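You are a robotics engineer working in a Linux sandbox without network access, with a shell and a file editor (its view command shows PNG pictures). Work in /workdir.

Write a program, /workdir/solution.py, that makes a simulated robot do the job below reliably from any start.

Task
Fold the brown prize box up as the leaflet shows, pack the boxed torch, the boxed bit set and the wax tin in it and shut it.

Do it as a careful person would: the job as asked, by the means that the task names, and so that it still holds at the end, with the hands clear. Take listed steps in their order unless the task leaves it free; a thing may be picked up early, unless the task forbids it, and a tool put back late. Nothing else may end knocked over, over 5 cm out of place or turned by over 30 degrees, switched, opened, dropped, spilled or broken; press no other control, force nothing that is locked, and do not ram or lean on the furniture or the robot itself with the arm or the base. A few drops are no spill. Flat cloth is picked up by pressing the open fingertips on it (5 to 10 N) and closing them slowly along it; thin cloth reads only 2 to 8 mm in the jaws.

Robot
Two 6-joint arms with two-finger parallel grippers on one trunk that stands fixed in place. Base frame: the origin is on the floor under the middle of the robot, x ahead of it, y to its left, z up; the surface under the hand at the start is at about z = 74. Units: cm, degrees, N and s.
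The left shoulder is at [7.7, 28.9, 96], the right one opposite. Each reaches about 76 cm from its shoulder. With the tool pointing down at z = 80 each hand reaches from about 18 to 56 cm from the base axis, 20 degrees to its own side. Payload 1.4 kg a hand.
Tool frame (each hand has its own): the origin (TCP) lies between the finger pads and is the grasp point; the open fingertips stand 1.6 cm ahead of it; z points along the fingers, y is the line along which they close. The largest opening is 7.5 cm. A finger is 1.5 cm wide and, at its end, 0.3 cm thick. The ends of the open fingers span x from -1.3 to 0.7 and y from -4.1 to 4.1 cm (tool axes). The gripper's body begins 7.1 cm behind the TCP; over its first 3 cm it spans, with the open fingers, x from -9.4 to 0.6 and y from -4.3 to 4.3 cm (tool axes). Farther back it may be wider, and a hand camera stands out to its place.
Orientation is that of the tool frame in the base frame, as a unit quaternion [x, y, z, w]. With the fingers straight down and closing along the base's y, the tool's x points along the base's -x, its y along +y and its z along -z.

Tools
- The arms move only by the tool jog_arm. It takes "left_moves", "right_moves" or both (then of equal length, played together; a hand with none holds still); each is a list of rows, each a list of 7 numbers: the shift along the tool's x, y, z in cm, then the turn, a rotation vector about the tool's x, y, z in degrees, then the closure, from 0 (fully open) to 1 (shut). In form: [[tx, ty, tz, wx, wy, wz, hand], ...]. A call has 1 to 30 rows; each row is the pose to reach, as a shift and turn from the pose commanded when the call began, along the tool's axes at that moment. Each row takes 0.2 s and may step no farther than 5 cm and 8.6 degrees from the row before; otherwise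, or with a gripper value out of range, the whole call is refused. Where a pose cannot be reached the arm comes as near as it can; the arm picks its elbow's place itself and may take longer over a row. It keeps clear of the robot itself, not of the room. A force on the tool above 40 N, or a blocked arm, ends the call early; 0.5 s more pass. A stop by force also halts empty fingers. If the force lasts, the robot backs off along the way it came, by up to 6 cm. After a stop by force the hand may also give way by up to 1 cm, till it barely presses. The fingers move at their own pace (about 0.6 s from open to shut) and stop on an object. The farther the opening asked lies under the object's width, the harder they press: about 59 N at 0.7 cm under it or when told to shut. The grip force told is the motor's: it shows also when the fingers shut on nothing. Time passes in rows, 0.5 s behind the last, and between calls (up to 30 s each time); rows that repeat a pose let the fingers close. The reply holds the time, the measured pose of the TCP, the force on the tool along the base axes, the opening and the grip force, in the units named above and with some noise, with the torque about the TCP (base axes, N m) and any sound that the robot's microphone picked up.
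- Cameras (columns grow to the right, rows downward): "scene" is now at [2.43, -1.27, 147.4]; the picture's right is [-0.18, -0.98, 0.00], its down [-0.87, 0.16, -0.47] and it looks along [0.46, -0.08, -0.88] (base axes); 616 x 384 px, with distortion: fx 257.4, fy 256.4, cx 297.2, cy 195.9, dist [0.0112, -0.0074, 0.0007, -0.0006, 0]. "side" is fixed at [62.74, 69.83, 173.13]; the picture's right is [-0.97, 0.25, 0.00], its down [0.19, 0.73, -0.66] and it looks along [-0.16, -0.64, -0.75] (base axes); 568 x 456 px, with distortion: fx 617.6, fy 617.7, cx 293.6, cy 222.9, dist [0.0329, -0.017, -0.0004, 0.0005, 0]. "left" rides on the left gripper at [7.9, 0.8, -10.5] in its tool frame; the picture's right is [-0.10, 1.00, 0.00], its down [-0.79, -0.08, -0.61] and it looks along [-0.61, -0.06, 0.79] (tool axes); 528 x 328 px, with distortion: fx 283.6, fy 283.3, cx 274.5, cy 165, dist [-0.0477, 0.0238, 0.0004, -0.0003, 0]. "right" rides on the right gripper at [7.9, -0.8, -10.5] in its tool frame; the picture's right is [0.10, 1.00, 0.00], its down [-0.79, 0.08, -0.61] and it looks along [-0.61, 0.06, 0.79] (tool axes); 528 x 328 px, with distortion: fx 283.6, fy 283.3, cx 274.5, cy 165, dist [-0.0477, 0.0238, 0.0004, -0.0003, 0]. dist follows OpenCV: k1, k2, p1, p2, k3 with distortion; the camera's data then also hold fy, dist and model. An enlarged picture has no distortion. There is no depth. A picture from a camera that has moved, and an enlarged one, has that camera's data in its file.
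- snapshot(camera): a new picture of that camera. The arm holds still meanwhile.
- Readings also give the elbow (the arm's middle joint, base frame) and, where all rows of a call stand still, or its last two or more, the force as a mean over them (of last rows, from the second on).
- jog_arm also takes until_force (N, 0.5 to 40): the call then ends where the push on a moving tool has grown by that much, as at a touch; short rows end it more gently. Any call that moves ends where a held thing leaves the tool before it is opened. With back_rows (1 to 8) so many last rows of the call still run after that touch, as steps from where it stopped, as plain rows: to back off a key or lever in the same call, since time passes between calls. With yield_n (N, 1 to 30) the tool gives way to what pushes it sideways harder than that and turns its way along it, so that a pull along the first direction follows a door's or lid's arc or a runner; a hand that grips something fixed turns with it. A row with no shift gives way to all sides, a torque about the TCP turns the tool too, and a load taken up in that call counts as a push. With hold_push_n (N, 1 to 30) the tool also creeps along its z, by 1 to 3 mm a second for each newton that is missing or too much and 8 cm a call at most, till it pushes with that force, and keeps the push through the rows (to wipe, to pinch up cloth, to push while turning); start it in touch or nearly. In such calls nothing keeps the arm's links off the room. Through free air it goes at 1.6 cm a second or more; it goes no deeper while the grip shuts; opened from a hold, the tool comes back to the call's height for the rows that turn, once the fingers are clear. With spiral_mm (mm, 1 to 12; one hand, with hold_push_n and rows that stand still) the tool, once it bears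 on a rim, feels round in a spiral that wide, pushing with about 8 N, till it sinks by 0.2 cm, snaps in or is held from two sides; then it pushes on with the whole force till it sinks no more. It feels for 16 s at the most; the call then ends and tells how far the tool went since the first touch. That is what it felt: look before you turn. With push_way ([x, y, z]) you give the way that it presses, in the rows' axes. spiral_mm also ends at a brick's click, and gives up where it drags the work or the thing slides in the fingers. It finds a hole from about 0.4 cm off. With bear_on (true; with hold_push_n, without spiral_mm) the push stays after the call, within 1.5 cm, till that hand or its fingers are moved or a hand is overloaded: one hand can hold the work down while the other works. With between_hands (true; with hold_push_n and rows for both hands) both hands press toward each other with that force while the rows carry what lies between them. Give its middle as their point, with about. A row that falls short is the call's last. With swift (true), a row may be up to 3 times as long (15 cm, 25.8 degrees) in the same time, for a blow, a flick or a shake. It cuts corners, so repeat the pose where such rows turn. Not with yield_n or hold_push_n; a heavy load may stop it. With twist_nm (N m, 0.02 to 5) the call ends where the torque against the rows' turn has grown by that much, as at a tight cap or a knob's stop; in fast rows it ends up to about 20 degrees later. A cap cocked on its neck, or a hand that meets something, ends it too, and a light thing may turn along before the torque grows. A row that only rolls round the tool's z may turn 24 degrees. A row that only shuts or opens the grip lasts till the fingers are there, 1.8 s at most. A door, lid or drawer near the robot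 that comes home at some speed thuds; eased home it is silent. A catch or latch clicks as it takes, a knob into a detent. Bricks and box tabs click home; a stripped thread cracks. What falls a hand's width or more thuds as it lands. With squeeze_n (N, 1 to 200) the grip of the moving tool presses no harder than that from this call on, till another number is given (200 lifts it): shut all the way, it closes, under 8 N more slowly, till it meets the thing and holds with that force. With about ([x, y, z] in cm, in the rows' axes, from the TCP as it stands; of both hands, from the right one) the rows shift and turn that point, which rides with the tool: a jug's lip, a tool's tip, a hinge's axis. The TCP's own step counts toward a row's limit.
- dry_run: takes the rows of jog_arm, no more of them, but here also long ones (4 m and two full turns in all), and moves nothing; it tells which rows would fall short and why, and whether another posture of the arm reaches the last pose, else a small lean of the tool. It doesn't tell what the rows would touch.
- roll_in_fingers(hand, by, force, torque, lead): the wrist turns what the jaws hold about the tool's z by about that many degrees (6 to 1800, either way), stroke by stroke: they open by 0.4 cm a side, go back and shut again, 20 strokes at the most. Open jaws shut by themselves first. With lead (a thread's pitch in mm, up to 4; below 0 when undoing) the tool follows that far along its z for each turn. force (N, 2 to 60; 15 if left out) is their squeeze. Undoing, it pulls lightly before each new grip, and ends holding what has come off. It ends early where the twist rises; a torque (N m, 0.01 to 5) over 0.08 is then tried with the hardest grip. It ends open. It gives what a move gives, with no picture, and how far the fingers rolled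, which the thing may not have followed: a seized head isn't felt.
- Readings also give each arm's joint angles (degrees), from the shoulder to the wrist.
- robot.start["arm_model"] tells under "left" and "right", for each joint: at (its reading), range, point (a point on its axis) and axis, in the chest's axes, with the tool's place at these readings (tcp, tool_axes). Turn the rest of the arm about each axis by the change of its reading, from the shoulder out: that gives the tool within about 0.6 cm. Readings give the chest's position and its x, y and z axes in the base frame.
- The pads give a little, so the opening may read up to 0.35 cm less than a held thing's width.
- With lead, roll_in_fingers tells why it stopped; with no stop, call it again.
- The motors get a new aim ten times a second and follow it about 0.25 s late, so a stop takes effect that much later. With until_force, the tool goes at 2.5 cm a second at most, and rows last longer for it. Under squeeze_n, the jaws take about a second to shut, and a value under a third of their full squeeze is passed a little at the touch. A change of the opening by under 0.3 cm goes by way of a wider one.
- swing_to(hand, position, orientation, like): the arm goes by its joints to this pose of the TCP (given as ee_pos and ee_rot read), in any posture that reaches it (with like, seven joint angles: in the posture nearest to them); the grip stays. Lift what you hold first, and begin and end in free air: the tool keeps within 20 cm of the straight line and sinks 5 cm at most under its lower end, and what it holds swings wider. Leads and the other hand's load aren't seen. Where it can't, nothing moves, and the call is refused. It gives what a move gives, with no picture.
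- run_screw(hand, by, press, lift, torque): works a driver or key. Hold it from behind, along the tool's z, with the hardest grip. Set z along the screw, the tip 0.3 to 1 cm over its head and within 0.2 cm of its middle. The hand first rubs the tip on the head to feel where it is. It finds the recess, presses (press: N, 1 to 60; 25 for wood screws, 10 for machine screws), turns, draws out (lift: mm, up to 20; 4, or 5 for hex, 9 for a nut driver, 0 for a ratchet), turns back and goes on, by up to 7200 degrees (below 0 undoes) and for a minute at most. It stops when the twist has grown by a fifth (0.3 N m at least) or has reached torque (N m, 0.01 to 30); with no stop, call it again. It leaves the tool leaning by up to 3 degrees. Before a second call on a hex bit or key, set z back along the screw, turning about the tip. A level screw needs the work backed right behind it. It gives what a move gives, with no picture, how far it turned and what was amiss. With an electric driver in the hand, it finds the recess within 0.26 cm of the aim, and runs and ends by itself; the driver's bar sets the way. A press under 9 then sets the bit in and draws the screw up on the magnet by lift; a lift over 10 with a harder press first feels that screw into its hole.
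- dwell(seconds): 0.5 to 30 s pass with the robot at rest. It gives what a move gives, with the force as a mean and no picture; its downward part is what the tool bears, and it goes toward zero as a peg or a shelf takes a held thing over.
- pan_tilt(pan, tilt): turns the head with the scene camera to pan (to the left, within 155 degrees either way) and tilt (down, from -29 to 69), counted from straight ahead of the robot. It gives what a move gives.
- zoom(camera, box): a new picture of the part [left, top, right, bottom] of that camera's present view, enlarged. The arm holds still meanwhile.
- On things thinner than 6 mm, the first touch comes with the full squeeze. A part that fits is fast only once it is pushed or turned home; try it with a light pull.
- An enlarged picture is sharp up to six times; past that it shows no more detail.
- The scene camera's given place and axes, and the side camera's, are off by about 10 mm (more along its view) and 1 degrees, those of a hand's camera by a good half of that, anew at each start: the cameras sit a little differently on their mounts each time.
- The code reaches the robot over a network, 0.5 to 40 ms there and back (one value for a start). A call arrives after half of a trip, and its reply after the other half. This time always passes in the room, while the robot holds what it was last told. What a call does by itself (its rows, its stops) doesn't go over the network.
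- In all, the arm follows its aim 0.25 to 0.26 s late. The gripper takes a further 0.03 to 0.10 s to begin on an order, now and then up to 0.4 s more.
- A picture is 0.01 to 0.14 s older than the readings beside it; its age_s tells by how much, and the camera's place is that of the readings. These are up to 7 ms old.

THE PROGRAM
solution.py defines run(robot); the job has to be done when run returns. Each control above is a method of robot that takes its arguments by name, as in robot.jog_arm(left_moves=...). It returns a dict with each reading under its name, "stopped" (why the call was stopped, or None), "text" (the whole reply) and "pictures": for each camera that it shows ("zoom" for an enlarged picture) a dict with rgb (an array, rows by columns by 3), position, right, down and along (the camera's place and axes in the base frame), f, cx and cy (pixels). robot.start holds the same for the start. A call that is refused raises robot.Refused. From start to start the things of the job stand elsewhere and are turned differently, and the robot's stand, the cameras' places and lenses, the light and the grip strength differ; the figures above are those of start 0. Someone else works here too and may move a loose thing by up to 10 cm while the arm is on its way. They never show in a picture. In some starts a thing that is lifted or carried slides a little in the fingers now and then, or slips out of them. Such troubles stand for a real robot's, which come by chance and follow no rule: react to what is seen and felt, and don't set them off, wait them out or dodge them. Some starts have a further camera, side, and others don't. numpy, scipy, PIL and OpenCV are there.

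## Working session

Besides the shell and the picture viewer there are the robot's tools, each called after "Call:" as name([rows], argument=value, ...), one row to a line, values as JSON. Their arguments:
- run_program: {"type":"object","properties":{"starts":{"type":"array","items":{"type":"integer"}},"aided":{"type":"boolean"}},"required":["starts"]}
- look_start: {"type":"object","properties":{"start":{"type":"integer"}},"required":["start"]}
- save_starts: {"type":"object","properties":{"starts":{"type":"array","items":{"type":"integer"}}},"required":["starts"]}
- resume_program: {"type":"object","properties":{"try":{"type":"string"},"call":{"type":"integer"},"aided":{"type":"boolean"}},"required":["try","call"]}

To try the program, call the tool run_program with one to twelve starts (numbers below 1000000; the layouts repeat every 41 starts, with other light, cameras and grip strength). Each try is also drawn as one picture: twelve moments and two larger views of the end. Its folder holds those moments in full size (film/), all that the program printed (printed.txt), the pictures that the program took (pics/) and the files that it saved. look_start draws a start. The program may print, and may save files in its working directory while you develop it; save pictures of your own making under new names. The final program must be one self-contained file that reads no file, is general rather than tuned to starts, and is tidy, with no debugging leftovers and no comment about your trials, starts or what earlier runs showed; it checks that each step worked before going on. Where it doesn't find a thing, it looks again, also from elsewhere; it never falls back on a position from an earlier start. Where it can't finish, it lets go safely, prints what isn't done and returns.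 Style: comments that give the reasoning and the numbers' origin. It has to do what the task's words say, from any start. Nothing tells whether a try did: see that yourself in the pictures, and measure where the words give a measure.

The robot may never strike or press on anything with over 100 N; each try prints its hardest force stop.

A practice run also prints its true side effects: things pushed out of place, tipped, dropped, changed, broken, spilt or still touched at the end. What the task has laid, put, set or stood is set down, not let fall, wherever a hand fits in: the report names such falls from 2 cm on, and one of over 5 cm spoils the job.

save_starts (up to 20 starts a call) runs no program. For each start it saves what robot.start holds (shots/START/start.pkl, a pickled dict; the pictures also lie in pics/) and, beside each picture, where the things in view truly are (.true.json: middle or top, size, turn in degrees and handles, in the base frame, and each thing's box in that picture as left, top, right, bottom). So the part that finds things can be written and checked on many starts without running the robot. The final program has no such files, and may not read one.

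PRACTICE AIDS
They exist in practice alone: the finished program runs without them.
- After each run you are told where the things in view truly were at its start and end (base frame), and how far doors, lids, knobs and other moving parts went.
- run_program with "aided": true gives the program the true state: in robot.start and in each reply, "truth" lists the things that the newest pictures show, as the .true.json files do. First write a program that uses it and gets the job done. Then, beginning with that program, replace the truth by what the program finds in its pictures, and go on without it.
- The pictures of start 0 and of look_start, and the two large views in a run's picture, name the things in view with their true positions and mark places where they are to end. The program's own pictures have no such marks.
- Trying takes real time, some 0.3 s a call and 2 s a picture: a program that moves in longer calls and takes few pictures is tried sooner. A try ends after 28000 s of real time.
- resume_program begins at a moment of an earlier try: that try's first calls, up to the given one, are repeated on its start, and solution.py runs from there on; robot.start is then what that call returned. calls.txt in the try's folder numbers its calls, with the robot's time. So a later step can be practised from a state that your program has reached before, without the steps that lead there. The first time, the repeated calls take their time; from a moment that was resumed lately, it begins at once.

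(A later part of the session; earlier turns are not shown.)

```bash
cd /workdir; cat src/25_card.py src/60_plan.py
```

```text
# ------------------------------------------------------------------ the box
# Box frame: origin on the table under the middle of the box's floor, y toward the front
# wall, x toward the side that lies farther from the robot. Sizes were measured on
# rectified pictures of the flat blank.

CARD = 0.3


class Panel:
    """A stiff piece of the blank. Its frame lies in the middle of its crease, with x toward
    the panel that it hangs on, y along the crease and z out of the box's inner face."""

    def __init__(self, parent, corners):
        """`corners` go round the flat panel, from one end of its crease to the other."""
        corners = np.c_[corners, np.full(len(corners), CARD / 2)]
        along = corners[-1] - corners[0]
        self.parent = parent
        self.flat = Pose(corners[0] + along / 2, RZ(atan2(along[1], along[0]) + 90))
        if (self.flat.inv() @ corners)[:, 0].mean() > 0:
            self.flat, corners = self.flat @ Pose(R=RZ(180)), corners[::-1]
        self.corners = self.flat.inv() @ corners
        self.low, self.high = self.corners.min(0), self.corners.max(0)
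        self.length = -np.interp(0, -self.corners[:, 1].round(3), self.corners[:, 0])


def whole(*half):
    return list(half) + [(-x, y) for x, y in half[::-1]]


PANELS = {
    "floor": Panel(None, whole((8.66, -7.66), (8.66, 7.67))),
    "front wall": Panel("floor", whole((8.8, 7.67), (8.8, 11.76))),
    "wall top": Panel("front wall", whole((8.46, 11.76), (8.4, 12.45))),
    "inner wall": Panel("wall top", whole((8.4, 12.45), (8.06, 16.21), (6.62, 16.21), (6.3, 16.51),
                                          (3.3, 16.51), (3.0, 16.21))),
    "back wall": Panel("floor", whole((8.66, -7.66), (8.66, -11.76))),
    "lid": Panel("back wall", whole((8.26, -11.76), (8.26, -26.12))),
    "lid flap": Panel("lid", whole((7.68, -26.12), (6.5, -29.28)))}
SIDES = {"near": -1, "far": 1}
for _side, _sign in SIDES.items():
    for _name, _parent, _corners in [
            ("side", "floor", [(8.66, 7.33), (12.7, 7.33), (12.7, -7.33), (8.66, -7.33)]),
            ("front ear", _side + " side", [(9.02, 7.33), (9.02, 12.52), (11.52, 12.52), (12.51, 10.52), (12.51, 7.33)]),
            ("back ear", _side + " side", [(9.02, -7.33), (9.02, -12.18), (11.5, -12.18), (12.51, -10.22),
                                           (12.51, -7.33)]),
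            ("wing", "lid", [(8.25, -12.38), (9.33, -12.82), (10.13, -13.62), (10.83, -14.73), (11.46, -16.05),
                             (11.46, -24.1), (8.25, -25.33)])]:
        PANELS[_side + " " + _name] = Panel(_parent, np.array(_corners) * (_sign, 1))


class Card:
    """Where the box lies and how far each crease is folded (0 is flat)."""

    def __init__(self, pose, angles=None):
        self.pose, self.angles = pose, {**dict.fromkeys(PANELS, 0.0), **(angles or {})}
        self.crease, self.frame = {}, {}        # a panel's frame before and after its own fold
        carried = {None: pose}
        for name, panel in PANELS.items():
            self.crease[name] = carried[panel.parent] @ panel.flat
            self.frame[name] = self.crease[name] @ Pose(R=RY(self.angles[name]))
            carried[name] = self.frame[name] @ panel.flat.inv()

    def bent(self, angles):
        return Card(self.pose, {**self.angles, **angles})

    @property
    def corners(self):
        return np.vstack([self.frame[name] @ panel.corners for name, panel in PANELS.items()])

    def distance(self, points, names=PANELS):
        """From each point to the nearest of these panels."""
        nearest = np.full(len(points), 99.0)
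        for name in names:
            local = (points - self.frame[name].p) @ self.frame[name].R
            outside = local - np.clip(local, PANELS[name].low, PANELS[name].high)
            nearest = np.minimum(nearest, np.sqrt((outside ** 2).sum(1)) - CARD / 2)
        return nearest



class Item:
    """A thing to pack: its length, width and height, its hue in degrees, and the pose of its middle."""

    def __init__(self, name, size, hue, pose=None):
        self.name, self.size, self.hue, self.pose = name, V(*size), hue, pose
        self.round = size[0] == size[1]
        ring = np.arange(0, 360, 15) if self.round else V(45, 135, 225, 315)
        self.rim = np.c_[cos(ring), sin(ring), 0 * ring] * self.size / (2 if self.round else np.sqrt(2))
        self.radius = np.linalg.norm(self.rim[0])

    def at(self, pose):
        return Item(self.name, self.size, self.hue, pose)

    def distance(self, points):
        local = abs(self.pose.inv() @ points)
        if self.round:
            local = np.c_[np.hypot(local[:, 0], local[:, 1]), 0 * local[:, 1], local[:, 2]]
        return np.linalg.norm(np.maximum(local - self.size / 2, 0), axis=1)


ITEMS = [Item("boxed torch", (9.8, 3.2, 2.6), 220), Item("boxed bit set", (6.6, 4.2, 2.0), 0),
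         Item("wax tin", (4.7, 4.7, 2.0), 130)]


# ------------------------------------------------------------------ choosing how to reach

HOLD_FORCE = V(0, 0, -16)         # a crease resists with 3 to 5 N; this pins the box against that
TABLE_FRICTION = 0.7
SINK = 0.35             # a pressing hand aims this much too low, so that it has landed before it pushes
FLOOR_SPOTS = np.array([(x, y, CARD) for x in (-4.5, 0, 4.5) for y in (-4, 3)])


def finger_edges(opening):
    """Points on the outer edges of both fingers, about the fingertips."""
    back = np.arange(0, 7.7, 0.1)
    thick = opening / 2 + np.interp(back, (0, 3, 7.7), (0.15, 0.75, 2.4))
    return np.vstack([np.c_[x, side * thick, -back] for x in (0.55 + 0 * back, -0.55 - back) for side in (-1, 1)])


def lifted(pose):
    """A pose raised so that the lower corner of the fingertips comes where their middle was."""
    return pose.shifted(V(0, 0, 0.55 * abs(pose.R[2, 0])))


def up(place, height):
    return stop(place[0].shifted(V(0, 0, height)), place[1])


def apart(a, b):
    """The least distance between two sets of balls."""
    return (cdist(a[:, :3], b[:, :3]) - a[:, 3:] - b[:, 3]).min()


class Stroke:
    """One way for a hand to do something: its stops, the box's state at each, and a rating.
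    The other hand is at work beside it for the first `shared` stops."""

    def __init__(self, hand, stops, cards, cost=0.0, detail=None, shared=None):
        self.hand, self.stops, self.cards, self.cost, self.detail = hand, stops, cards, cost, detail
        self.shared = shared or len(stops)
        self.score, self.balls, self.joints = -np.inf, None, []


class Planner(Survey):
    def room_gap(self, balls):
        """The least distance of these balls to the robot's mounting plate and to the leaflet,
        which leans back by about 25 degrees."""
        centres, radii = balls[:, :3], balls[:, 3]
        plate = np.hypot(np.maximum(centres[:, 0] - 11.5, 0), np.maximum(centres[:, 2] - 97, 0))
        local = self.backdrop.inv() @ centres
        return (np.minimum(plate, np.maximum(0.4 * local[:, 2] - local[:, 0], local[:, 1] - 22)) - radii).min()

    def gaps(self, balls, card, touched=()):
        """From each ball to the nearest panel or item, other than those named."""
        gaps = card.distance(balls[:, :3], [name for name in PANELS if name not in touched])
        for item in self.items:
            if item.pose and item.name not in touched:
                gaps = np.minimum(gaps, item.distance(balls[:, :3]))
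        return gaps - balls[:, 3]

    def rate(self, stroke, touched):
        """Score a stroke that can be done: 1 less its cost if it has room everywhere.
        Only the fingers may come near the things named in `touched`."""
        arm = self.arms[stroke.hand]
        keys = np.unique(np.r_[1, stroke.shared - 1, np.linspace(0, len(stroke.stops) - 1, 7).round()].astype(int))
        joints, score, swept = [], 1.0, []
        for k in keys:
            pose, _, push = stroke.stops[k]
            q = arm.joints_for(pose)
            score = min(score, (min(joint_margin(q), joint_margin(q + arm.strain(q, push))) - 2) / 6)
            if score < 0:
                return stroke
            joints.append(q)
        for k, q in zip(keys, joints):
            balls, card = arm_balls(arm, q, stroke.stops[k][1]), stroke.cards[k]
            body = balls[FINGER_BALLS:]
            score = min(score, self.gaps(balls, card, touched).min() / 0.6, self.gaps(body, card).min() / 1.2,
                        (body[:, 2] - body[:, 3] - TABLE - 2).min() / 1.2, self.room_gap(balls) / 1.5)
            if score < 0:
                return stroke
            if k < stroke.shared:
                swept.append(balls)
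                stroke.joints.append(q + arm.strain(q, stroke.stops[k][2]))
        stroke.score, stroke.balls = score - stroke.cost, np.unique(np.vstack(swept), axis=0)
        return stroke

    def ranked(self, strokes, touched, what, enough=40):
        """The strokes that can be done, best first. The search ends once enough have full room."""
        good = []
        for stroke in sorted(strokes, key=lambda stroke: stroke.cost):
            if self.rate(stroke, touched).balls is not None:
                good.append(stroke)
                enough -= stroke.score + stroke.cost > 0.999
                if not enough:
                    break
        if not good:
            raise Trouble("no hand can reach the " + what)
        return sorted(good, key=lambda stroke: -stroke.score)

    def attitudes(self, hand, place):
        """Hand axes worth trying at a place, each with a small cost for leaning."""
        arm = self.arms[hand]
        bearing = atan2(*(arm.foot - place)[1::-1])
        leans = [(0, 0), (50, 0)] + list(product((18, 36), (-80, -40, 0, 40, 80)))
        for (lean, toward), facing in product(leans, range(-100, 101, 25)):
            R = RZ(bearing) @ tool(facing, lean, toward)
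            if joint_margin(arm.joints_for(Pose(place, R))) > 4:
                yield R, lean / 300

    def holds(self, hand, cards, spots, force=HOLD_FORCE):
        """Ways to press shut fingers on one of these spots while the box goes through these states."""
        strokes = []
        for spot in spots:
            places = [card.pose @ spot - V(0, 0, SINK) for card in cards]
            drag = TABLE_FRICTION * unit(places[-1] - places[0])
            for R, cost in self.attitudes(hand, places[0] + V(0, 0, 6)):
                stops = [stop(lifted(Pose(place, R)), 0, force - force[2] * drag * (k > 0))
                         for k, place in enumerate(places)]
                strokes.append(Stroke(hand, [up(stops[0], 6), *stops, up(stops[-1], 6)],
                                      [cards[0], *cards, cards[-1]], cost))
        touched = [name for name in PANELS if cards[0].distance(cards[0].pose @ spots, [name]).min() < 0.2]
        touched += [item.name for item in self.items if item.distance(cards[0].pose @ spots).min() < 0.2]
        return self.ranked(strokes, touched, "box")

    def refused(self, *strokes):
        """Those of these strokes, done one after the other, that the robot's own collision check would stop."""
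        aims, rows = {stroke.hand: self.arms[stroke.hand].aim for stroke in strokes}, []
        for stroke in strokes:
            for q in [*np.linspace(aims[stroke.hand], stroke.joints[0], 4)[1:-1], *stroke.joints]:
                aims[stroke.hand] = q
                rows.append(dict(aims))
        stopped = self.dry_run(rows)
        return [stroke for stroke in strokes if stroke.hand in stopped]

    def best_alone(self, strokes):
        for stroke in strokes:
            if not self.refused(stroke):
                self.noted((stroke.score, stroke))
                return stroke
        raise Trouble("the robot's body is in the way")

    def best_pair(self, strokes, holds):
        """The stroke and hold with the best score that have room beside each other."""
        pairs, limit = [], -np.inf
        for stroke, hold in product(strokes, holds):
            score = min(stroke.score, hold.score)
            if stroke.hand != hold.hand and score > limit:
                room = (apart(stroke.balls, hold.balls) - ARM_GAP) / 3
                if room > 0:
                    pairs.append((min(score, room), stroke, hold))
                    limit = max(limit, pairs[-1][0] - 0.25)
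        barred = []
        for score, stroke, hold in sorted(pairs, key=lambda pair: -pair[0]):
            if stroke not in barred and hold not in barred:
                refused = self.refused(hold, stroke)
                if not refused:
                    return score, stroke, hold
                barred += refused
        raise Trouble("the hands have no room to work together")

    def begin_pinned(self, strokes, spots=FLOOR_SPOTS, force=HOLD_FORCE):
        """Choose among ranked strokes, pin the box with the other hand and go to the stroke's start."""
        cards = [strokes[0].cards[k] for k in np.linspace(0, strokes[0].shared - 1, 5).astype(int)]
        best = -np.inf, None, None
        for hand in dict.fromkeys(stroke.hand for stroke in strokes):
            if best[0] < 0.6:
                with suppress(Trouble):
                    best = max(best, self.best_pair(strokes, self.holds(other(hand), cards, spots, force)), key=lambda b: b[0])
        _, stroke, hold = best
        if stroke is None:
            raise Trouble("the hands have no room to work together")
        self.noted(best)
        self.travel({hold.hand: hold.stops[0], stroke.hand: stroke.stops[0]})
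        self.pin(hold)
        return stroke, hold

    def pin(self, *holds):
        self.run({hold.hand: self.line(hold.hand, [up(hold.stops[1], 1.2), up(hold.stops[1], 0), up(hold.stops[1], 0),
                                                   hold.stops[1]], 8) for hold in holds})

    def unpin(self, *holds):
        self.run({hold.hand: self.line(hold.hand, [up(hold.stops[-2], 0), hold.stops[-1]]) for hold in holds})

    def route(self, hand, place, mate_joints):
        """A path through free air to a stop, round whatever is in the way."""
        arm = self.arms[hand]
        opening = max(place[1], arm.asked_opening)
        mate = arm_balls(self.arms[other(hand)], mate_joints, FULL_OPENING)

        def room(q):
            balls = arm_balls(arm, q, opening)
            return min(self.gaps(balls, self.card).min(), (balls[:, 2] - balls[:, 3]).min() - TABLE - 4,
                       self.room_gap(balls), apart(balls, mate) - ARM_GAP + 1, joint_margin(q))

        start, end = arm.aim, arm.joints_for(place[0])
        needed = min(2.0, room(start) - 0.3, room(end) - 0.3)
        chance, vias = np.random.default_rng(0), []
        for attempt in range(300):
            path = self.through(hand, vias + [end], place[1])
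            if all(room(q) > needed - attempt / 150 for q, *_ in path):
                return path
            shares = sorted(chance.uniform(0, 1, 1 + attempt % 2))
            pull = chance.uniform(0.1, min(1, 0.3 + attempt / 20), 6)
            vias = [(1 - pull) * (start + share * (end - start)) + pull * arm.parked for share in shares]
        raise Trouble("there is no free way for the %s hand" % hand)

    def travel(self, places):
        """Bring hands to their stops, together if they keep clear of each other that way."""
        joints, paths = {hand: arm.q for hand, arm in self.arms.items()}, {}
        for hand, place in places.items():
            paths[hand] = self.route(hand, place, joints[other(hand)])
            joints[hand] = paths[hand][-1][0]
        if len(paths) == 2 and all(apart(*(arm_balls(self.arms[hand], *aims[hand][:2]) for hand in HANDS)) > ARM_GAP + 1
                                   for aims in in_step(paths)):
            return self.run(paths)
        for hand, path in paths.items():
            self.run({hand: path})

    def rest(self, *hands):
        self.travel({hand: stop(arm.tip_at(arm.parked), arm.asked_opening) for hand, arm in self.arms.items()
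                     if hand in hands and abs(arm.aim - arm.parked).max() > 3})
```

```bash
cd /workdir; cat src/40_rig.py; cat dev/harness.py; cat build.sh pk.sh last.sh dev/mock0.py
```

```text
# ------------------------------------------------------------------ moving

# Balls (x, y, z, radius) about the fingertips that cover a hand, measured on pictures:
# first both fingers, then camera, stalk, motor, plug and the plate that carries the fingers.
FINGER = [(0, -0.4, 0.4), (0, -1.5, 0.55), (-1.3, -1.5, 0.55), (0, -3, 0.6), (-1.4, -3, 0.6), (-2.8, -3, 0.6),
          (-0.3, -5, 0.9), (-2.5, -5, 0.8), (-4.8, -5, 0.7), (-0.6, -7.3, 1.3), (-4, -7.3, 1.2), (-8.3, -7.4, 1.2)]
FINGER_BALLS = 2 * len(FINGER)
HAND_BALLS = np.array(
    [(x, side * (radius - 0.25), z, radius) for side in (-1, 1) for x, z, radius in FINGER]
    + [(7.9, 0, -12.4, 2.1), (4.5, 0, -13, 1.0), (1.5, 0, -13.5, 1.0), (-4.4, 0, -12.5, 3.2), (-4.4, 0, -16, 3.2),
       (-8.3, 0, -12.3, 2.2)] + [(x, y, -9.5, 1.7) for x in (-0.6, -4.4, -8.2) for y in (-3.1, 0, 3.1)])
ARM_GAP = 2.0       # the robot, reckoning without the calibration, refuses to bring its arms nearer
ROW_LIMIT = V(4.9, 8.5)


def arm_balls(arm, q, opening):
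    """Balls that cover hand, wrist and forearm."""
    joints, axis, tcp = arm.links(q + arm.errors[:6])
    hand = HAND_BALLS[:, :3].copy()
    hand[:FINGER_BALLS, 1] += np.sign(hand[:FINGER_BALLS, 1]) * opening / 2
    centres = [(tcp @ TIP) @ hand, [joints[3], joints[3] + 4.5 * axis, joints[3] + 7 * axis],
               np.linspace(joints[2], joints[1], 7)]
    return np.c_[arm.stand(arm.errors) @ np.vstack(centres), np.r_[HAND_BALLS[:, 3], 3.4, 3.4, 4.8, [3.8] * 7]]


def stop(pose, opening=None, force=(0, 0, 0), at=None):
    """A place on a path: fingertip pose, opening, and the force to exert at the point `at`."""
    arm = np.zeros(3) if at is None else at - pose.p
    return pose, opening, np.r_[force, np.cross(arm, force)]


def jog_row(start, pose, opening):
    step = start.inv() @ pose
    return np.r_[step.p, to_rotvec(step.R), np.clip(1 - opening / FULL_OPENING, 0, 1)].tolist()


def in_step(paths):
    """The hands' paths row by row, the shorter one drawn out so that they end together."""
    count = max(len(path) for path in paths.values())
    return [{hand: path[k * len(path) // count] for hand, path in paths.items()} for k in range(count)]


class Rig:
    """The robot, moved and seen in true coordinates."""

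    def __init__(self, robot):
        self.robot = robot
        self.arms = {hand: Arm(hand, robot.start) for hand in HANDS}
        self.lenses = {name: View(picture, camera_pose(picture)) for name, picture in robot.start["pictures"].items()}
        self.head_fix = Pose()          # from the head camera's given pose to its true one
        self.heard = []

    def take(self, reply):
        for arm in self.arms.values():
            arm.read(reply)
        self.heard += [line for line in reply["text"].split("\n") if "sound" in line or "heard" in line]

    def play(self, paths, **options):
        """Run joint paths {hand: [(joints, opening, push), ...]} together, a row each. Returns why
        the robot stopped or fell short, or None."""
        if min(joint_margin(q) for path in paths.values() for q, *_ in path) < 1.0:
            raise Trouble("a pose is out of reach")
        rows = [{hand: (self.arms[hand].commanded, None) for hand in paths}]
        for aims in in_step(paths):
            last = rows[-1]
            row = {hand: (self.arms[hand].lead(q, push), opening) for hand, (q, opening, push) in aims.items()}
            parts = int(np.max([last[hand][0].gap(row[hand][0]) / ROW_LIMIT for hand in paths])) + 1
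            rows += [{hand: (last[hand][0].toward(pose, share), opening) for hand, (pose, opening) in row.items()}
                     for share in np.arange(1, parts + 1) / parts]
        for first in range(1, len(rows), 30):
            moves = {}
            for hand in paths:
                arm = self.arms[hand]
                part = [row[hand] for row in rows[first:first + 30]]
                moves[hand + "_moves"] = [jog_row(arm.commanded, *aim) for aim in part]
                arm.commanded, arm.asked_opening = part[-1]
            reply = self.robot.jog_arm(**moves, **options)
            self.take(reply)
            why = reply["stopped"] or ("out of reach" if "out of reach" in reply["text"] else None)
            if why:
                for hand in paths:
                    self.arms[hand].resync()
                return why
        return None

    def dry_run(self, rows):
        """The hands that the robot would not let follow these rows of {hand: joints}."""
        moves = {}
        for hand in rows[0]:
            arm = self.arms[hand]
            moves[hand + "_moves"] = [jog_row(arm.commanded, arm.nominal_pose(row[hand]), 4) for row in rows]
        text = self.robot.dry_run(**moves)["text"]
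        return [hand for hand in HANDS if hand + " hand would fall short" in text]

    def line(self, hand, stops, speed=10):
        """A joint path along straight lines through fingertip poses, at `speed` cm/s.
        Bare poses will do as stops."""
        arm = self.arms[hand]
        here, opening, push, path = arm.target, arm.asked_opening, arm.push, []
        for place in stops:
            there, wanted, load = stop(place) if isinstance(place, Pose) else place
            wanted = opening if wanted is None else wanted
            distance, angle = here.gap(there)
            distance = max(distance, abs(wanted - opening) / 2)
            rows = int(max(distance / min(0.2 * speed, 3), angle / min(6, 1.5 * speed),
                           abs(load - push)[:3].max() / 3.6)) + 1
            for share in np.arange(1, rows + 1) / rows:
                path.append((arm.joints_for(here.toward(there, share)), opening + share * (wanted - opening),
                             push + share * (load - push)))
            here, opening, push = there, wanted, load
        return path

    def through(self, hand, postures, opening):
        """A path through these joint angles on which all joints turn evenly, easing in and out."""
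        arm, path = self.arms[hand], []
        for start, end in zip([arm.aim] + postures, postures):
            poses = [arm.nominal_pose(q) for q in np.linspace(start, end, 5)]
            distance, angle = np.max([a.gap(b) for a, b in zip(poses, poses[1:])], 0) * 4
            rows = int(max(distance / 4.2, angle / 7.2)) + 1
            for share in np.minimum((np.arange(rows + 1) + 0.4) / rows, 1):
                path.append((start + share * (end - start), opening, np.zeros(6)))
        return path

    def arc(self, hand, there, opening=None):
        arm = self.arms[hand]
        return self.through(hand, [arm.joints_for(there)], arm.asked_opening if opening is None else opening)

    def run(self, paths, **options):
        why = self.play(paths, **options)
        if why:
            raise Trouble("a move was stopped (%s)" % why)

    def go(self, hand, *stops, speed=10, **options):
        self.run({hand: self.line(hand, stops, speed)}, **options)

    def realign(self, hand):
        """A stop shifts the pose that the robot counts rows from by an untold amount.
        A move to a pose given outright makes it known again."""
        arm = self.arms[hand]
        with suppress(self.robot.Refused):
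            self.take(self.robot.swing_to(hand=hand, position=arm.commanded.p.tolist(),
                                          orientation=Rotation.from_matrix(arm.commanded.R).as_quat().tolist()))
            arm.trim = np.zeros(6)

    def wait(self, seconds):
        self.take(self.robot.dwell(seconds=seconds))

    def settle(self, *hands, tolerance=0.1):
        """Trim the command until the hands, in free air, are where they should be."""
        for _ in range(3):
            off = [self.arms[hand] for hand in hands
                   if self.arms[hand].tip.gap(self.arms[hand].target)[0] > tolerance]
            if not off:
                return
            for arm in off:
                miss = arm.aim - arm.link_angles
                overshot = (miss * arm.heading < 0) & (abs(miss) > 0.12)
                arm.heading = np.where(overshot, np.sign(miss), arm.heading)
                arm.trim = np.clip(arm.trim + np.where(overshot, 0, miss), -1, 1)
            self.play({arm.name: [(arm.aim, arm.asked_opening, arm.push)] for arm in off})

    def hand_view(self, hand):
        arm = self.arms[hand]
        picture = self.robot.snapshot(camera=hand)["pictures"][hand]
        return View(picture, arm.true_camera(arm.link_angles, arm.errors))

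    def head_view(self, points=None, margin=3):
        """The head camera's whole picture, or the part with these points and a margin, enlarged."""
        if points is None:
            picture = self.robot.snapshot(camera="scene")["pictures"]["scene"]
            self.lenses["scene"] = View(picture, camera_pose(picture))
        else:
            lens = self.lenses["scene"]
            pose, size = self.head_fix @ lens.pose, V(*lens.rgb.shape[1::-1])
            uv = lens.project(points, pose)
            extent = np.ptp(uv, axis=0) + 2 * margin * lens.focal / (pose.inv() @ points)[:, 2].mean()
            half = size / 2 * np.clip((extent / size).max(), 1 / 6, 1)
            centre = np.clip((uv.min(0) + uv.max(0)) / 2, half, size - half)
            picture = self.robot.zoom(camera="scene", box=np.r_[centre - half, centre + half].tolist())["pictures"]["zoom"]
        return View(picture, self.head_fix @ camera_pose(picture))

# ================================================================== development harness
import pickle, glob, os, traceback, time as _time
np.set_printoptions(precision=2, suppress=True, linewidth=170)
class Spy:
    def __init__(s, robot):
        s._r=robot; s.start=robot.start; s.Refused=robot.Refused; s.n=0; s.t=robot.start.get('time',0); s.truth={}; s.fresh=[]; s.note(robot.start)
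    def note(s,r):
        s.t=r.get('time',s.t); s.last=r
        if r.get('truth'):
            s.fresh=r['truth']
            if not hasattr(s,'rich') or sum(t['name'].endswith(('side','front wall','back wall')) for t in s.fresh)>1: s.rich=s.fresh
            for t in r['truth']: s.truth[t['name']]=t
    def __getattr__(s,name):
        f=getattr(s._r,name)
        def call(**k):
            r=f(**k); s.n+=1; s.note(r)
            if name in('jog_arm','dwell','swing_to'):
                for l in r['text'].split('\n'):
                    if not l.startswith(('time','left_','right_','chest','head pan','left joints allow','right joints allow','stops so far')): print(f'  >>[{s.n}]',l[:150])
            return r
        return call
def short(n): return ''.join(w[0] for w in n[16:].split()).upper()
def angles(spy):
    return ' '.join(f"{short(t['name'])}={t['now']:.0f}" for t in sorted(spy.fresh,key=lambda t:t['name']) if 'now' in t and abs(t['now'])>0.5 and t['name'].startswith('brown'))+' '+' '.join(f"box{t['centre']} {t['yaw']} {t['tilt']}" for t in spy.fresh if t['name']=='brown prize box')
def enc(o):
    if isinstance(o,View): return ('__obj__','View',enc({k:(v if k!='rgb' else v.shape) for k,v in vars(o).items() if k in('rgb','pose','focal','centre','dist','cast')}))
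    if type(o).__module__==Pose.__module__ and hasattr(o,'__dict__'): return ('__obj__',type(o).__name__,enc(vars(o)))
    if isinstance(o,dict): return {k:enc(v) for k,v in o.items()}
    if isinstance(o,list): return [enc(v) for v in o]
    if type(o) is tuple: return tuple(enc(v) for v in o)
    if isinstance(o,np.ndarray): return o.copy()
    return o
def dec(o):
    if type(o) is tuple and len(o)==3 and isinstance(o[0],str) and o[0]=='__obj__':
        x=object.__new__(globals()[o[1]]); x.__dict__.update(dec(o[2]))
        if o[1]=='View' and type(x.rgb) is tuple: x.rgb=np.zeros(x.rgb,np.uint8)
        return x
    if isinstance(o,dict): return {k:dec(v) for k,v in o.items()}
    if isinstance(o,list): return [dec(v) for v in o]
    if type(o) is tuple: return tuple(dec(v) for v in o)
    return o
STATES={}
def keep(job):
    r=job.robot; STATES[r.n]=dict(n=r.n,t=r.t,truth=dict(r.truth),key=[*job.arms['left'].read_pose.p,*job.arms['right'].read_pose.p],state=enc({k:v for k,v in vars(job).items() if k not in('robot','shots')}))
def mark(job,name):
    keep(job); print(f'== {name}: call {job.robot.n} t {job.robot.t}')
def load_state(cls,robot,d):
    if isinstance(d,str): d=pickle.load(open(d,'rb'))
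    job=object.__new__(cls); job.__dict__.update(dec(d['state'])); job.robot=robot; robot.n=d['n']; robot.truth={**d['truth'],**robot.truth}
    if 'mock' in vars(robot._r):
        for h,a in job.arms.items(): robot._r.put(h,a.commanded.p,a.commanded.R)
    return job
def state_of(run,n):
    return pickle.load(open(glob.glob(f'/workdir/runs/{run:03d}_*/states.pkl')[0],'rb'))[n]
def resume(cls,robot):
    """find the logged state that matches robot.start"""
    if 'mock' in vars(robot._r): return load_state(cls,robot,state_of(*robot._r.at))
    key=V(*robot.start['left_ee_pos'],*robot.start['right_ee_pos'])
    for f in sorted(glob.glob('/workdir/runs/*/index.pkl'))[::-1]:
        hits=[n for n,t,k in pickle.load(open(f,'rb')) if abs(t-robot.start['time'])<0.06 and abs(key-k).max()<0.15]
        if hits:
            print('resumed',f.split('/')[-2],hits[-1]); return load_state(cls,robot,pickle.load(open(f.replace('index','states'),'rb'))[hits[-1]])
    raise Exception('no state')
def run(robot):
    robot=Spy(robot); t0=_time.time()
    try: script(robot)
    finally:
        pickle.dump(STATES,open('states.pkl','wb')); pickle.dump([(n,d['t'],d['key']) for n,d in STATES.items()],open('index.pkl','wb'))
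        print(f'end call {robot.n} t {robot.t} cpu {_time.process_time():.0f}')
def peek(job,tag,at=(0,0,2),w=40,cam='side'):
    if cam in HANDS: job.hand_view(cam)
    elif cam in job.lenses:
        L=job.lenses[cam]; P=job.card.pose@V(*at); c=L.project(P); size=V(*L.rgb.shape[1::-1]); h=size/size[0]*w/2*L.focal[0]/(L.pose.inv()@P)[2]
        c=np.clip(c,h,size-h); im=job.robot.zoom(camera=cam,box=[float(v) for v in (*(c-h),*(c+h))])["pictures"]["zoom"]["rgb"]; cv2.imwrite(f"peek_{job.robot.n:04d}.png",cv2.putText(im[...,::-1].copy(),str(job.robot.n),(4,22),0,0.8,(0,255,255),2))
    B=job.card.pose.inv(); keep(job)
    print(f'[{job.robot.n}]',tag,*[f"{h[0]}{(B@a.tip).p.round(1)}e{(B.R@(a.tip.p-a.target.p)).round(1)}o{a.opening:.1f}F{(B.R@a.felt).round().astype(int)}" for h,a in job.arms.items() if abs(a.aim-a.parked).max()>3 and a.push[2]>-15],brief(true_card(job.robot.truth.values()),job.card))
def true_box(job):
    t=job.robot.truth['brown prize box']; return on_table(*t['centre'][:2],t['yaw']-180)
def now(job,n): return job.robot.truth['brown prize box '+n]['now']
TN=lambda n:'brown prize box '+n.replace('near','right').replace('far','left').replace('wing','lid wing')
def true_card(things,old=None):
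    T={t['name']:t for t in things}; ang=dict(old.angles) if old else {}
    ang.update({n:T[TN(n)]['now'] for n in PANELS if TN(n) in T})
    c=Card(Pose(),ang); src=[];dst=[]
    for n,p in PANELS.items():
        k='brown prize box' if n=='floor' else TN(n)
        if k in T and (n in('floor','near side','far side','front wall','back wall') or TN(p.parent) in T and n in('lid','near front ear','far front ear','near back ear','far back ear')): src.append((c.frame[n]@((p.low+p.high)/2))[:2]); dst.append(T[k]['centre'][:2])
    src=np.array(src);dst=np.array(dst); a=src-src.mean(0);b=dst-dst.mean(0)
    yaw=atan2((a[:,0]*b[:,1]-a[:,1]*b[:,0]).sum(),(a*b).sum()); p=dst.mean(0)-RZ(yaw)[:2,:2]@src.mean(0)
    return Card(on_table(*p,yaw),ang)
def brief(c,old=None): return f"({c.pose.p[0]:.1f},{c.pose.p[1]:.1f},{c.pose.yaw:.1f}) "+' '.join(f"{''.join(w[0] for w in n.split()) if 'wing' not in n else n[0]+'W'}={a:.0f}" for n,a in c.angles.items() if abs(a-(old.angles[n] if old else 0))>1.5)
VIEWS=[]
class Logged:
    def take(s,r):
        super().take(r); keep(s)
    @property
    def mock(s): return 'mock' in vars(s.robot._r)
    def log_view(s,v,cam):
        if not s.mock:
            keep(s); pickle.dump(dict(n=s.robot.n,cam=cam,rgb=v.rgb,focal=v.focal,centre=v.centre,dist=v.dist,p=v.pose.p,R=v.pose.R,fresh=s.robot.fresh),open(f'view_{s.robot.n:04d}.pkl','wb'))
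        return v
    def head_view(s,*a,**k): return s.log_view(super().head_view(*a,**k),'scene')
    def hand_view(s,h): return s.log_view(super().hand_view(h),h)
    def peek(s,at=(0,0,3),w=36,cam='side'):
        if not s.mock: peek(s,'',at,w,cam)
    def note(s,tag,hand,*names):
        a=s.arms[hand]; print(f"{tag}:"+','.join(f"{s.robot.truth[TN(n)]['now']:.0f}" if TN(n) in s.robot.truth else '' for n in dict.fromkeys(names))+(f"/{a.opening:.1f}" if a.push[2]<-15 else 'e%.1f,%.1f'%tuple((s.card.crease[names[0]].R.T@(a.tip.p-a.target.p))[::2])),end=' ')
    def noted(s,best):
        B=s.card.pose.inv(); print('<%.2f'%best[0],*[f"{k.hand[0]}{(B@k.stops[1][0].p)[:2].round().astype(int)}z{(-10*B.R@k.stops[1][0].R[:,2])[:2].round().astype(int)}" for k in best[1:]],end='> ')
class Aided(Logged):
    def observe(s,*names):
        if s.mock:
            s.rest(*HANDS); s.card=s.card.bent({n:min(s.card.angles[n]+30,88) for n in names}); return
        for h,a in s.arms.items():
            if abs(a.aim-a.parked).max()>3 and getattr(s,'hand_pics',0): s.hand_view(h); break
        s.rest(*HANDS); s.head_view(s.card.corners); old=s.card
        c=Card(true_card(s.robot.rich,s.card).pose,true_card(s.robot.truth.values(),s.card).angles); s.card=Card(s.fix@c.pose,c.angles); true_items(s); print(f'[{s.robot.n} {s.robot.t:.0f}s]',brief(s.card,old)); keep(s)
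def true_items(job):
    for it in job.items:
        t=job.robot.truth.get(it.name)
        if t: it.pose=job.fix@Pose(t['centre'],RZ(t['yaw']))
def upgrade(job):
    job.card=Card(job.box); job.backdrop=job.box@Pose((15.7,0,0)); job.fix=job.box@true_card(job.robot.truth.values()).pose.inv()
    job.items=[i.at(None) for i in ITEMS]; true_items(job)
    for a in job.arms.values(): a.push=np.zeros(6); a.parked=V(a.side*25,-20,112,70,0,0)
FAKE={'roll the front wall':{n:90 for n in('front wall','wall top','inner wall','near side','far side','near front ear','far front ear')},'lift the inner wall':{'wall top':14,'inner wall':11},
 'lift the lid':{'back wall':22,'lid':1},'raise the back wall':{'back wall':52,'lid':8},'shut the lid':{'back wall':90,'lid':90}}
def drive(job,until=(),most={}):
    while True:
        step=job.next_step()
        if not step: print('DONE'); return
        what,do=step
        if what in until or job.tries[what]>=most.get(what.split()[0],{'lift':6,'bend':3}.get(what.split()[0],1)): print('HALT',what); return
        print(what.replace(' the',''),end=' ')
        try: do(job.tries[what])
        except Trouble as e: print('TROUBLE',str(e)[:90]); job.peek(); job.let_go()
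        job.tries[what]+=1
        if job.mock:
            n=what.split(' the ')[1]; job.card=job.card.bent(FAKE.get(what,{n:min(job.card.angles[n]+45,78 if 'ear' in n or 'side' in n else 95)} if n in PANELS else {})); print()
        job.observe()

def tight(job):
    L=job.lenses['side']; uv=L.project(job.card.corners); size=V(*L.rgb.shape[1::-1])
    return [float(v) for v in (*np.clip(uv.min(0)-8,0,size),*np.clip(uv.max(0)+8,0,size))]
#!/bin/bash
# usage: build.sh [dev script]   (no argument: final program)
cd /workdir
if [ -z "$1" ]; then cat src/*.py > solution.py; else cat src/*.py dev/harness.py $1 > solution.py; fi
#!/bin/bash
# pk.sh cols scale pattern last-N [skip]: montage of the last N side zooms of the newest run
cd /workdir; rm -f tmp/m.png; r=$(ls -d runs/* | tail -1); python mont.py tmp/m.png $1 $2 $(ls $r/peek_*.png | head -n -${4:-0} | tail -$3)
#!/bin/bash
# last.sh N cols scale : montage of the last N pictures of the newest run
cd /workdir; r=$(ls -d runs/* | tail -1); python mont.py tmp/m.png ${2:-2} ${3:-1} $(ls $r/pics/*.png | tail -${1:-4})
import sys,pickle,json,glob,runpy,numpy as np,os
sys.path.insert(0,'/workdir/dev')
from kin import *
class Mock:
    class Refused(Exception): pass
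    def __init__(s,n):
        s.start=pickle.load(open(f'/workdir/shots/{n}/start.pkl','rb')); T={}
        for f in glob.glob(f'/workdir/shots/{n}/pics/*.true.json'):
            for t in json.load(open(f))['things']: T[t['name']]=t
        s.start['truth']=list(T.values()); s.r=dict(s.start); s.mock=True; s.t=0;s.n=0
    def reply(s,**k): s.n+=1; return dict(s.r,time=s.t,**k)
    def put(s,h,p,R):
        q=ik(1 if h=='left' else -1,p,R); assert margin(q)>0,(h,p,q)
        s.r[h+'_ee_pos']=list(p); s.r[h+'_ee_rot']=list(Rot.from_matrix(R).as_quat())
    def swing_to(s,hand,position,orientation,**k): s.put(hand,V(*position),Rot.from_quat(orientation).as_matrix()); s.t+=2; return s.reply()
    def jog_arm(s,**k):
        for h in('left','right'):
            rows=k.get(h+'_moves')
            if rows:
                p=V(*s.r[h+'_ee_pos']);R=Rot.from_quat(s.r[h+'_ee_rot']).as_matrix(); last=np.zeros(7); n=len(rows)
                for r in np.array(rows):
                    assert np.linalg.norm(r[:3]-last[:3])<=5 and np.linalg.norm(rotvec(from_rotvec(r[3:6]).T@from_rotvec(last[3:6])))<=8.6,(r,last)
                    s.put(h,p+R@r[:3],R@from_rotvec(r[3:6])); last=r
                s.r[h+'_opening']=7.5*(1-r[6])
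        s.t+=0.5+0.2*n
        return s.reply()
    def dry_run(s,**k):
        assert all(len(v)<=30 for v in k.values()); return s.reply(text='every row is in reach')
    def zoom(s,camera,box): return s.reply(pictures={'zoom':s.start['pictures'][camera]})
    def __getattr__(s,n): return lambda **k:s.reply()
m=Mock(sys.argv[1]); m.at=tuple(map(int,sys.argv[2:4])); os.chdir('/workdir/tmp'); runpy.run_path('/workdir/solution.py')['run'](m); print('mock ok',m.t,m.n)
```

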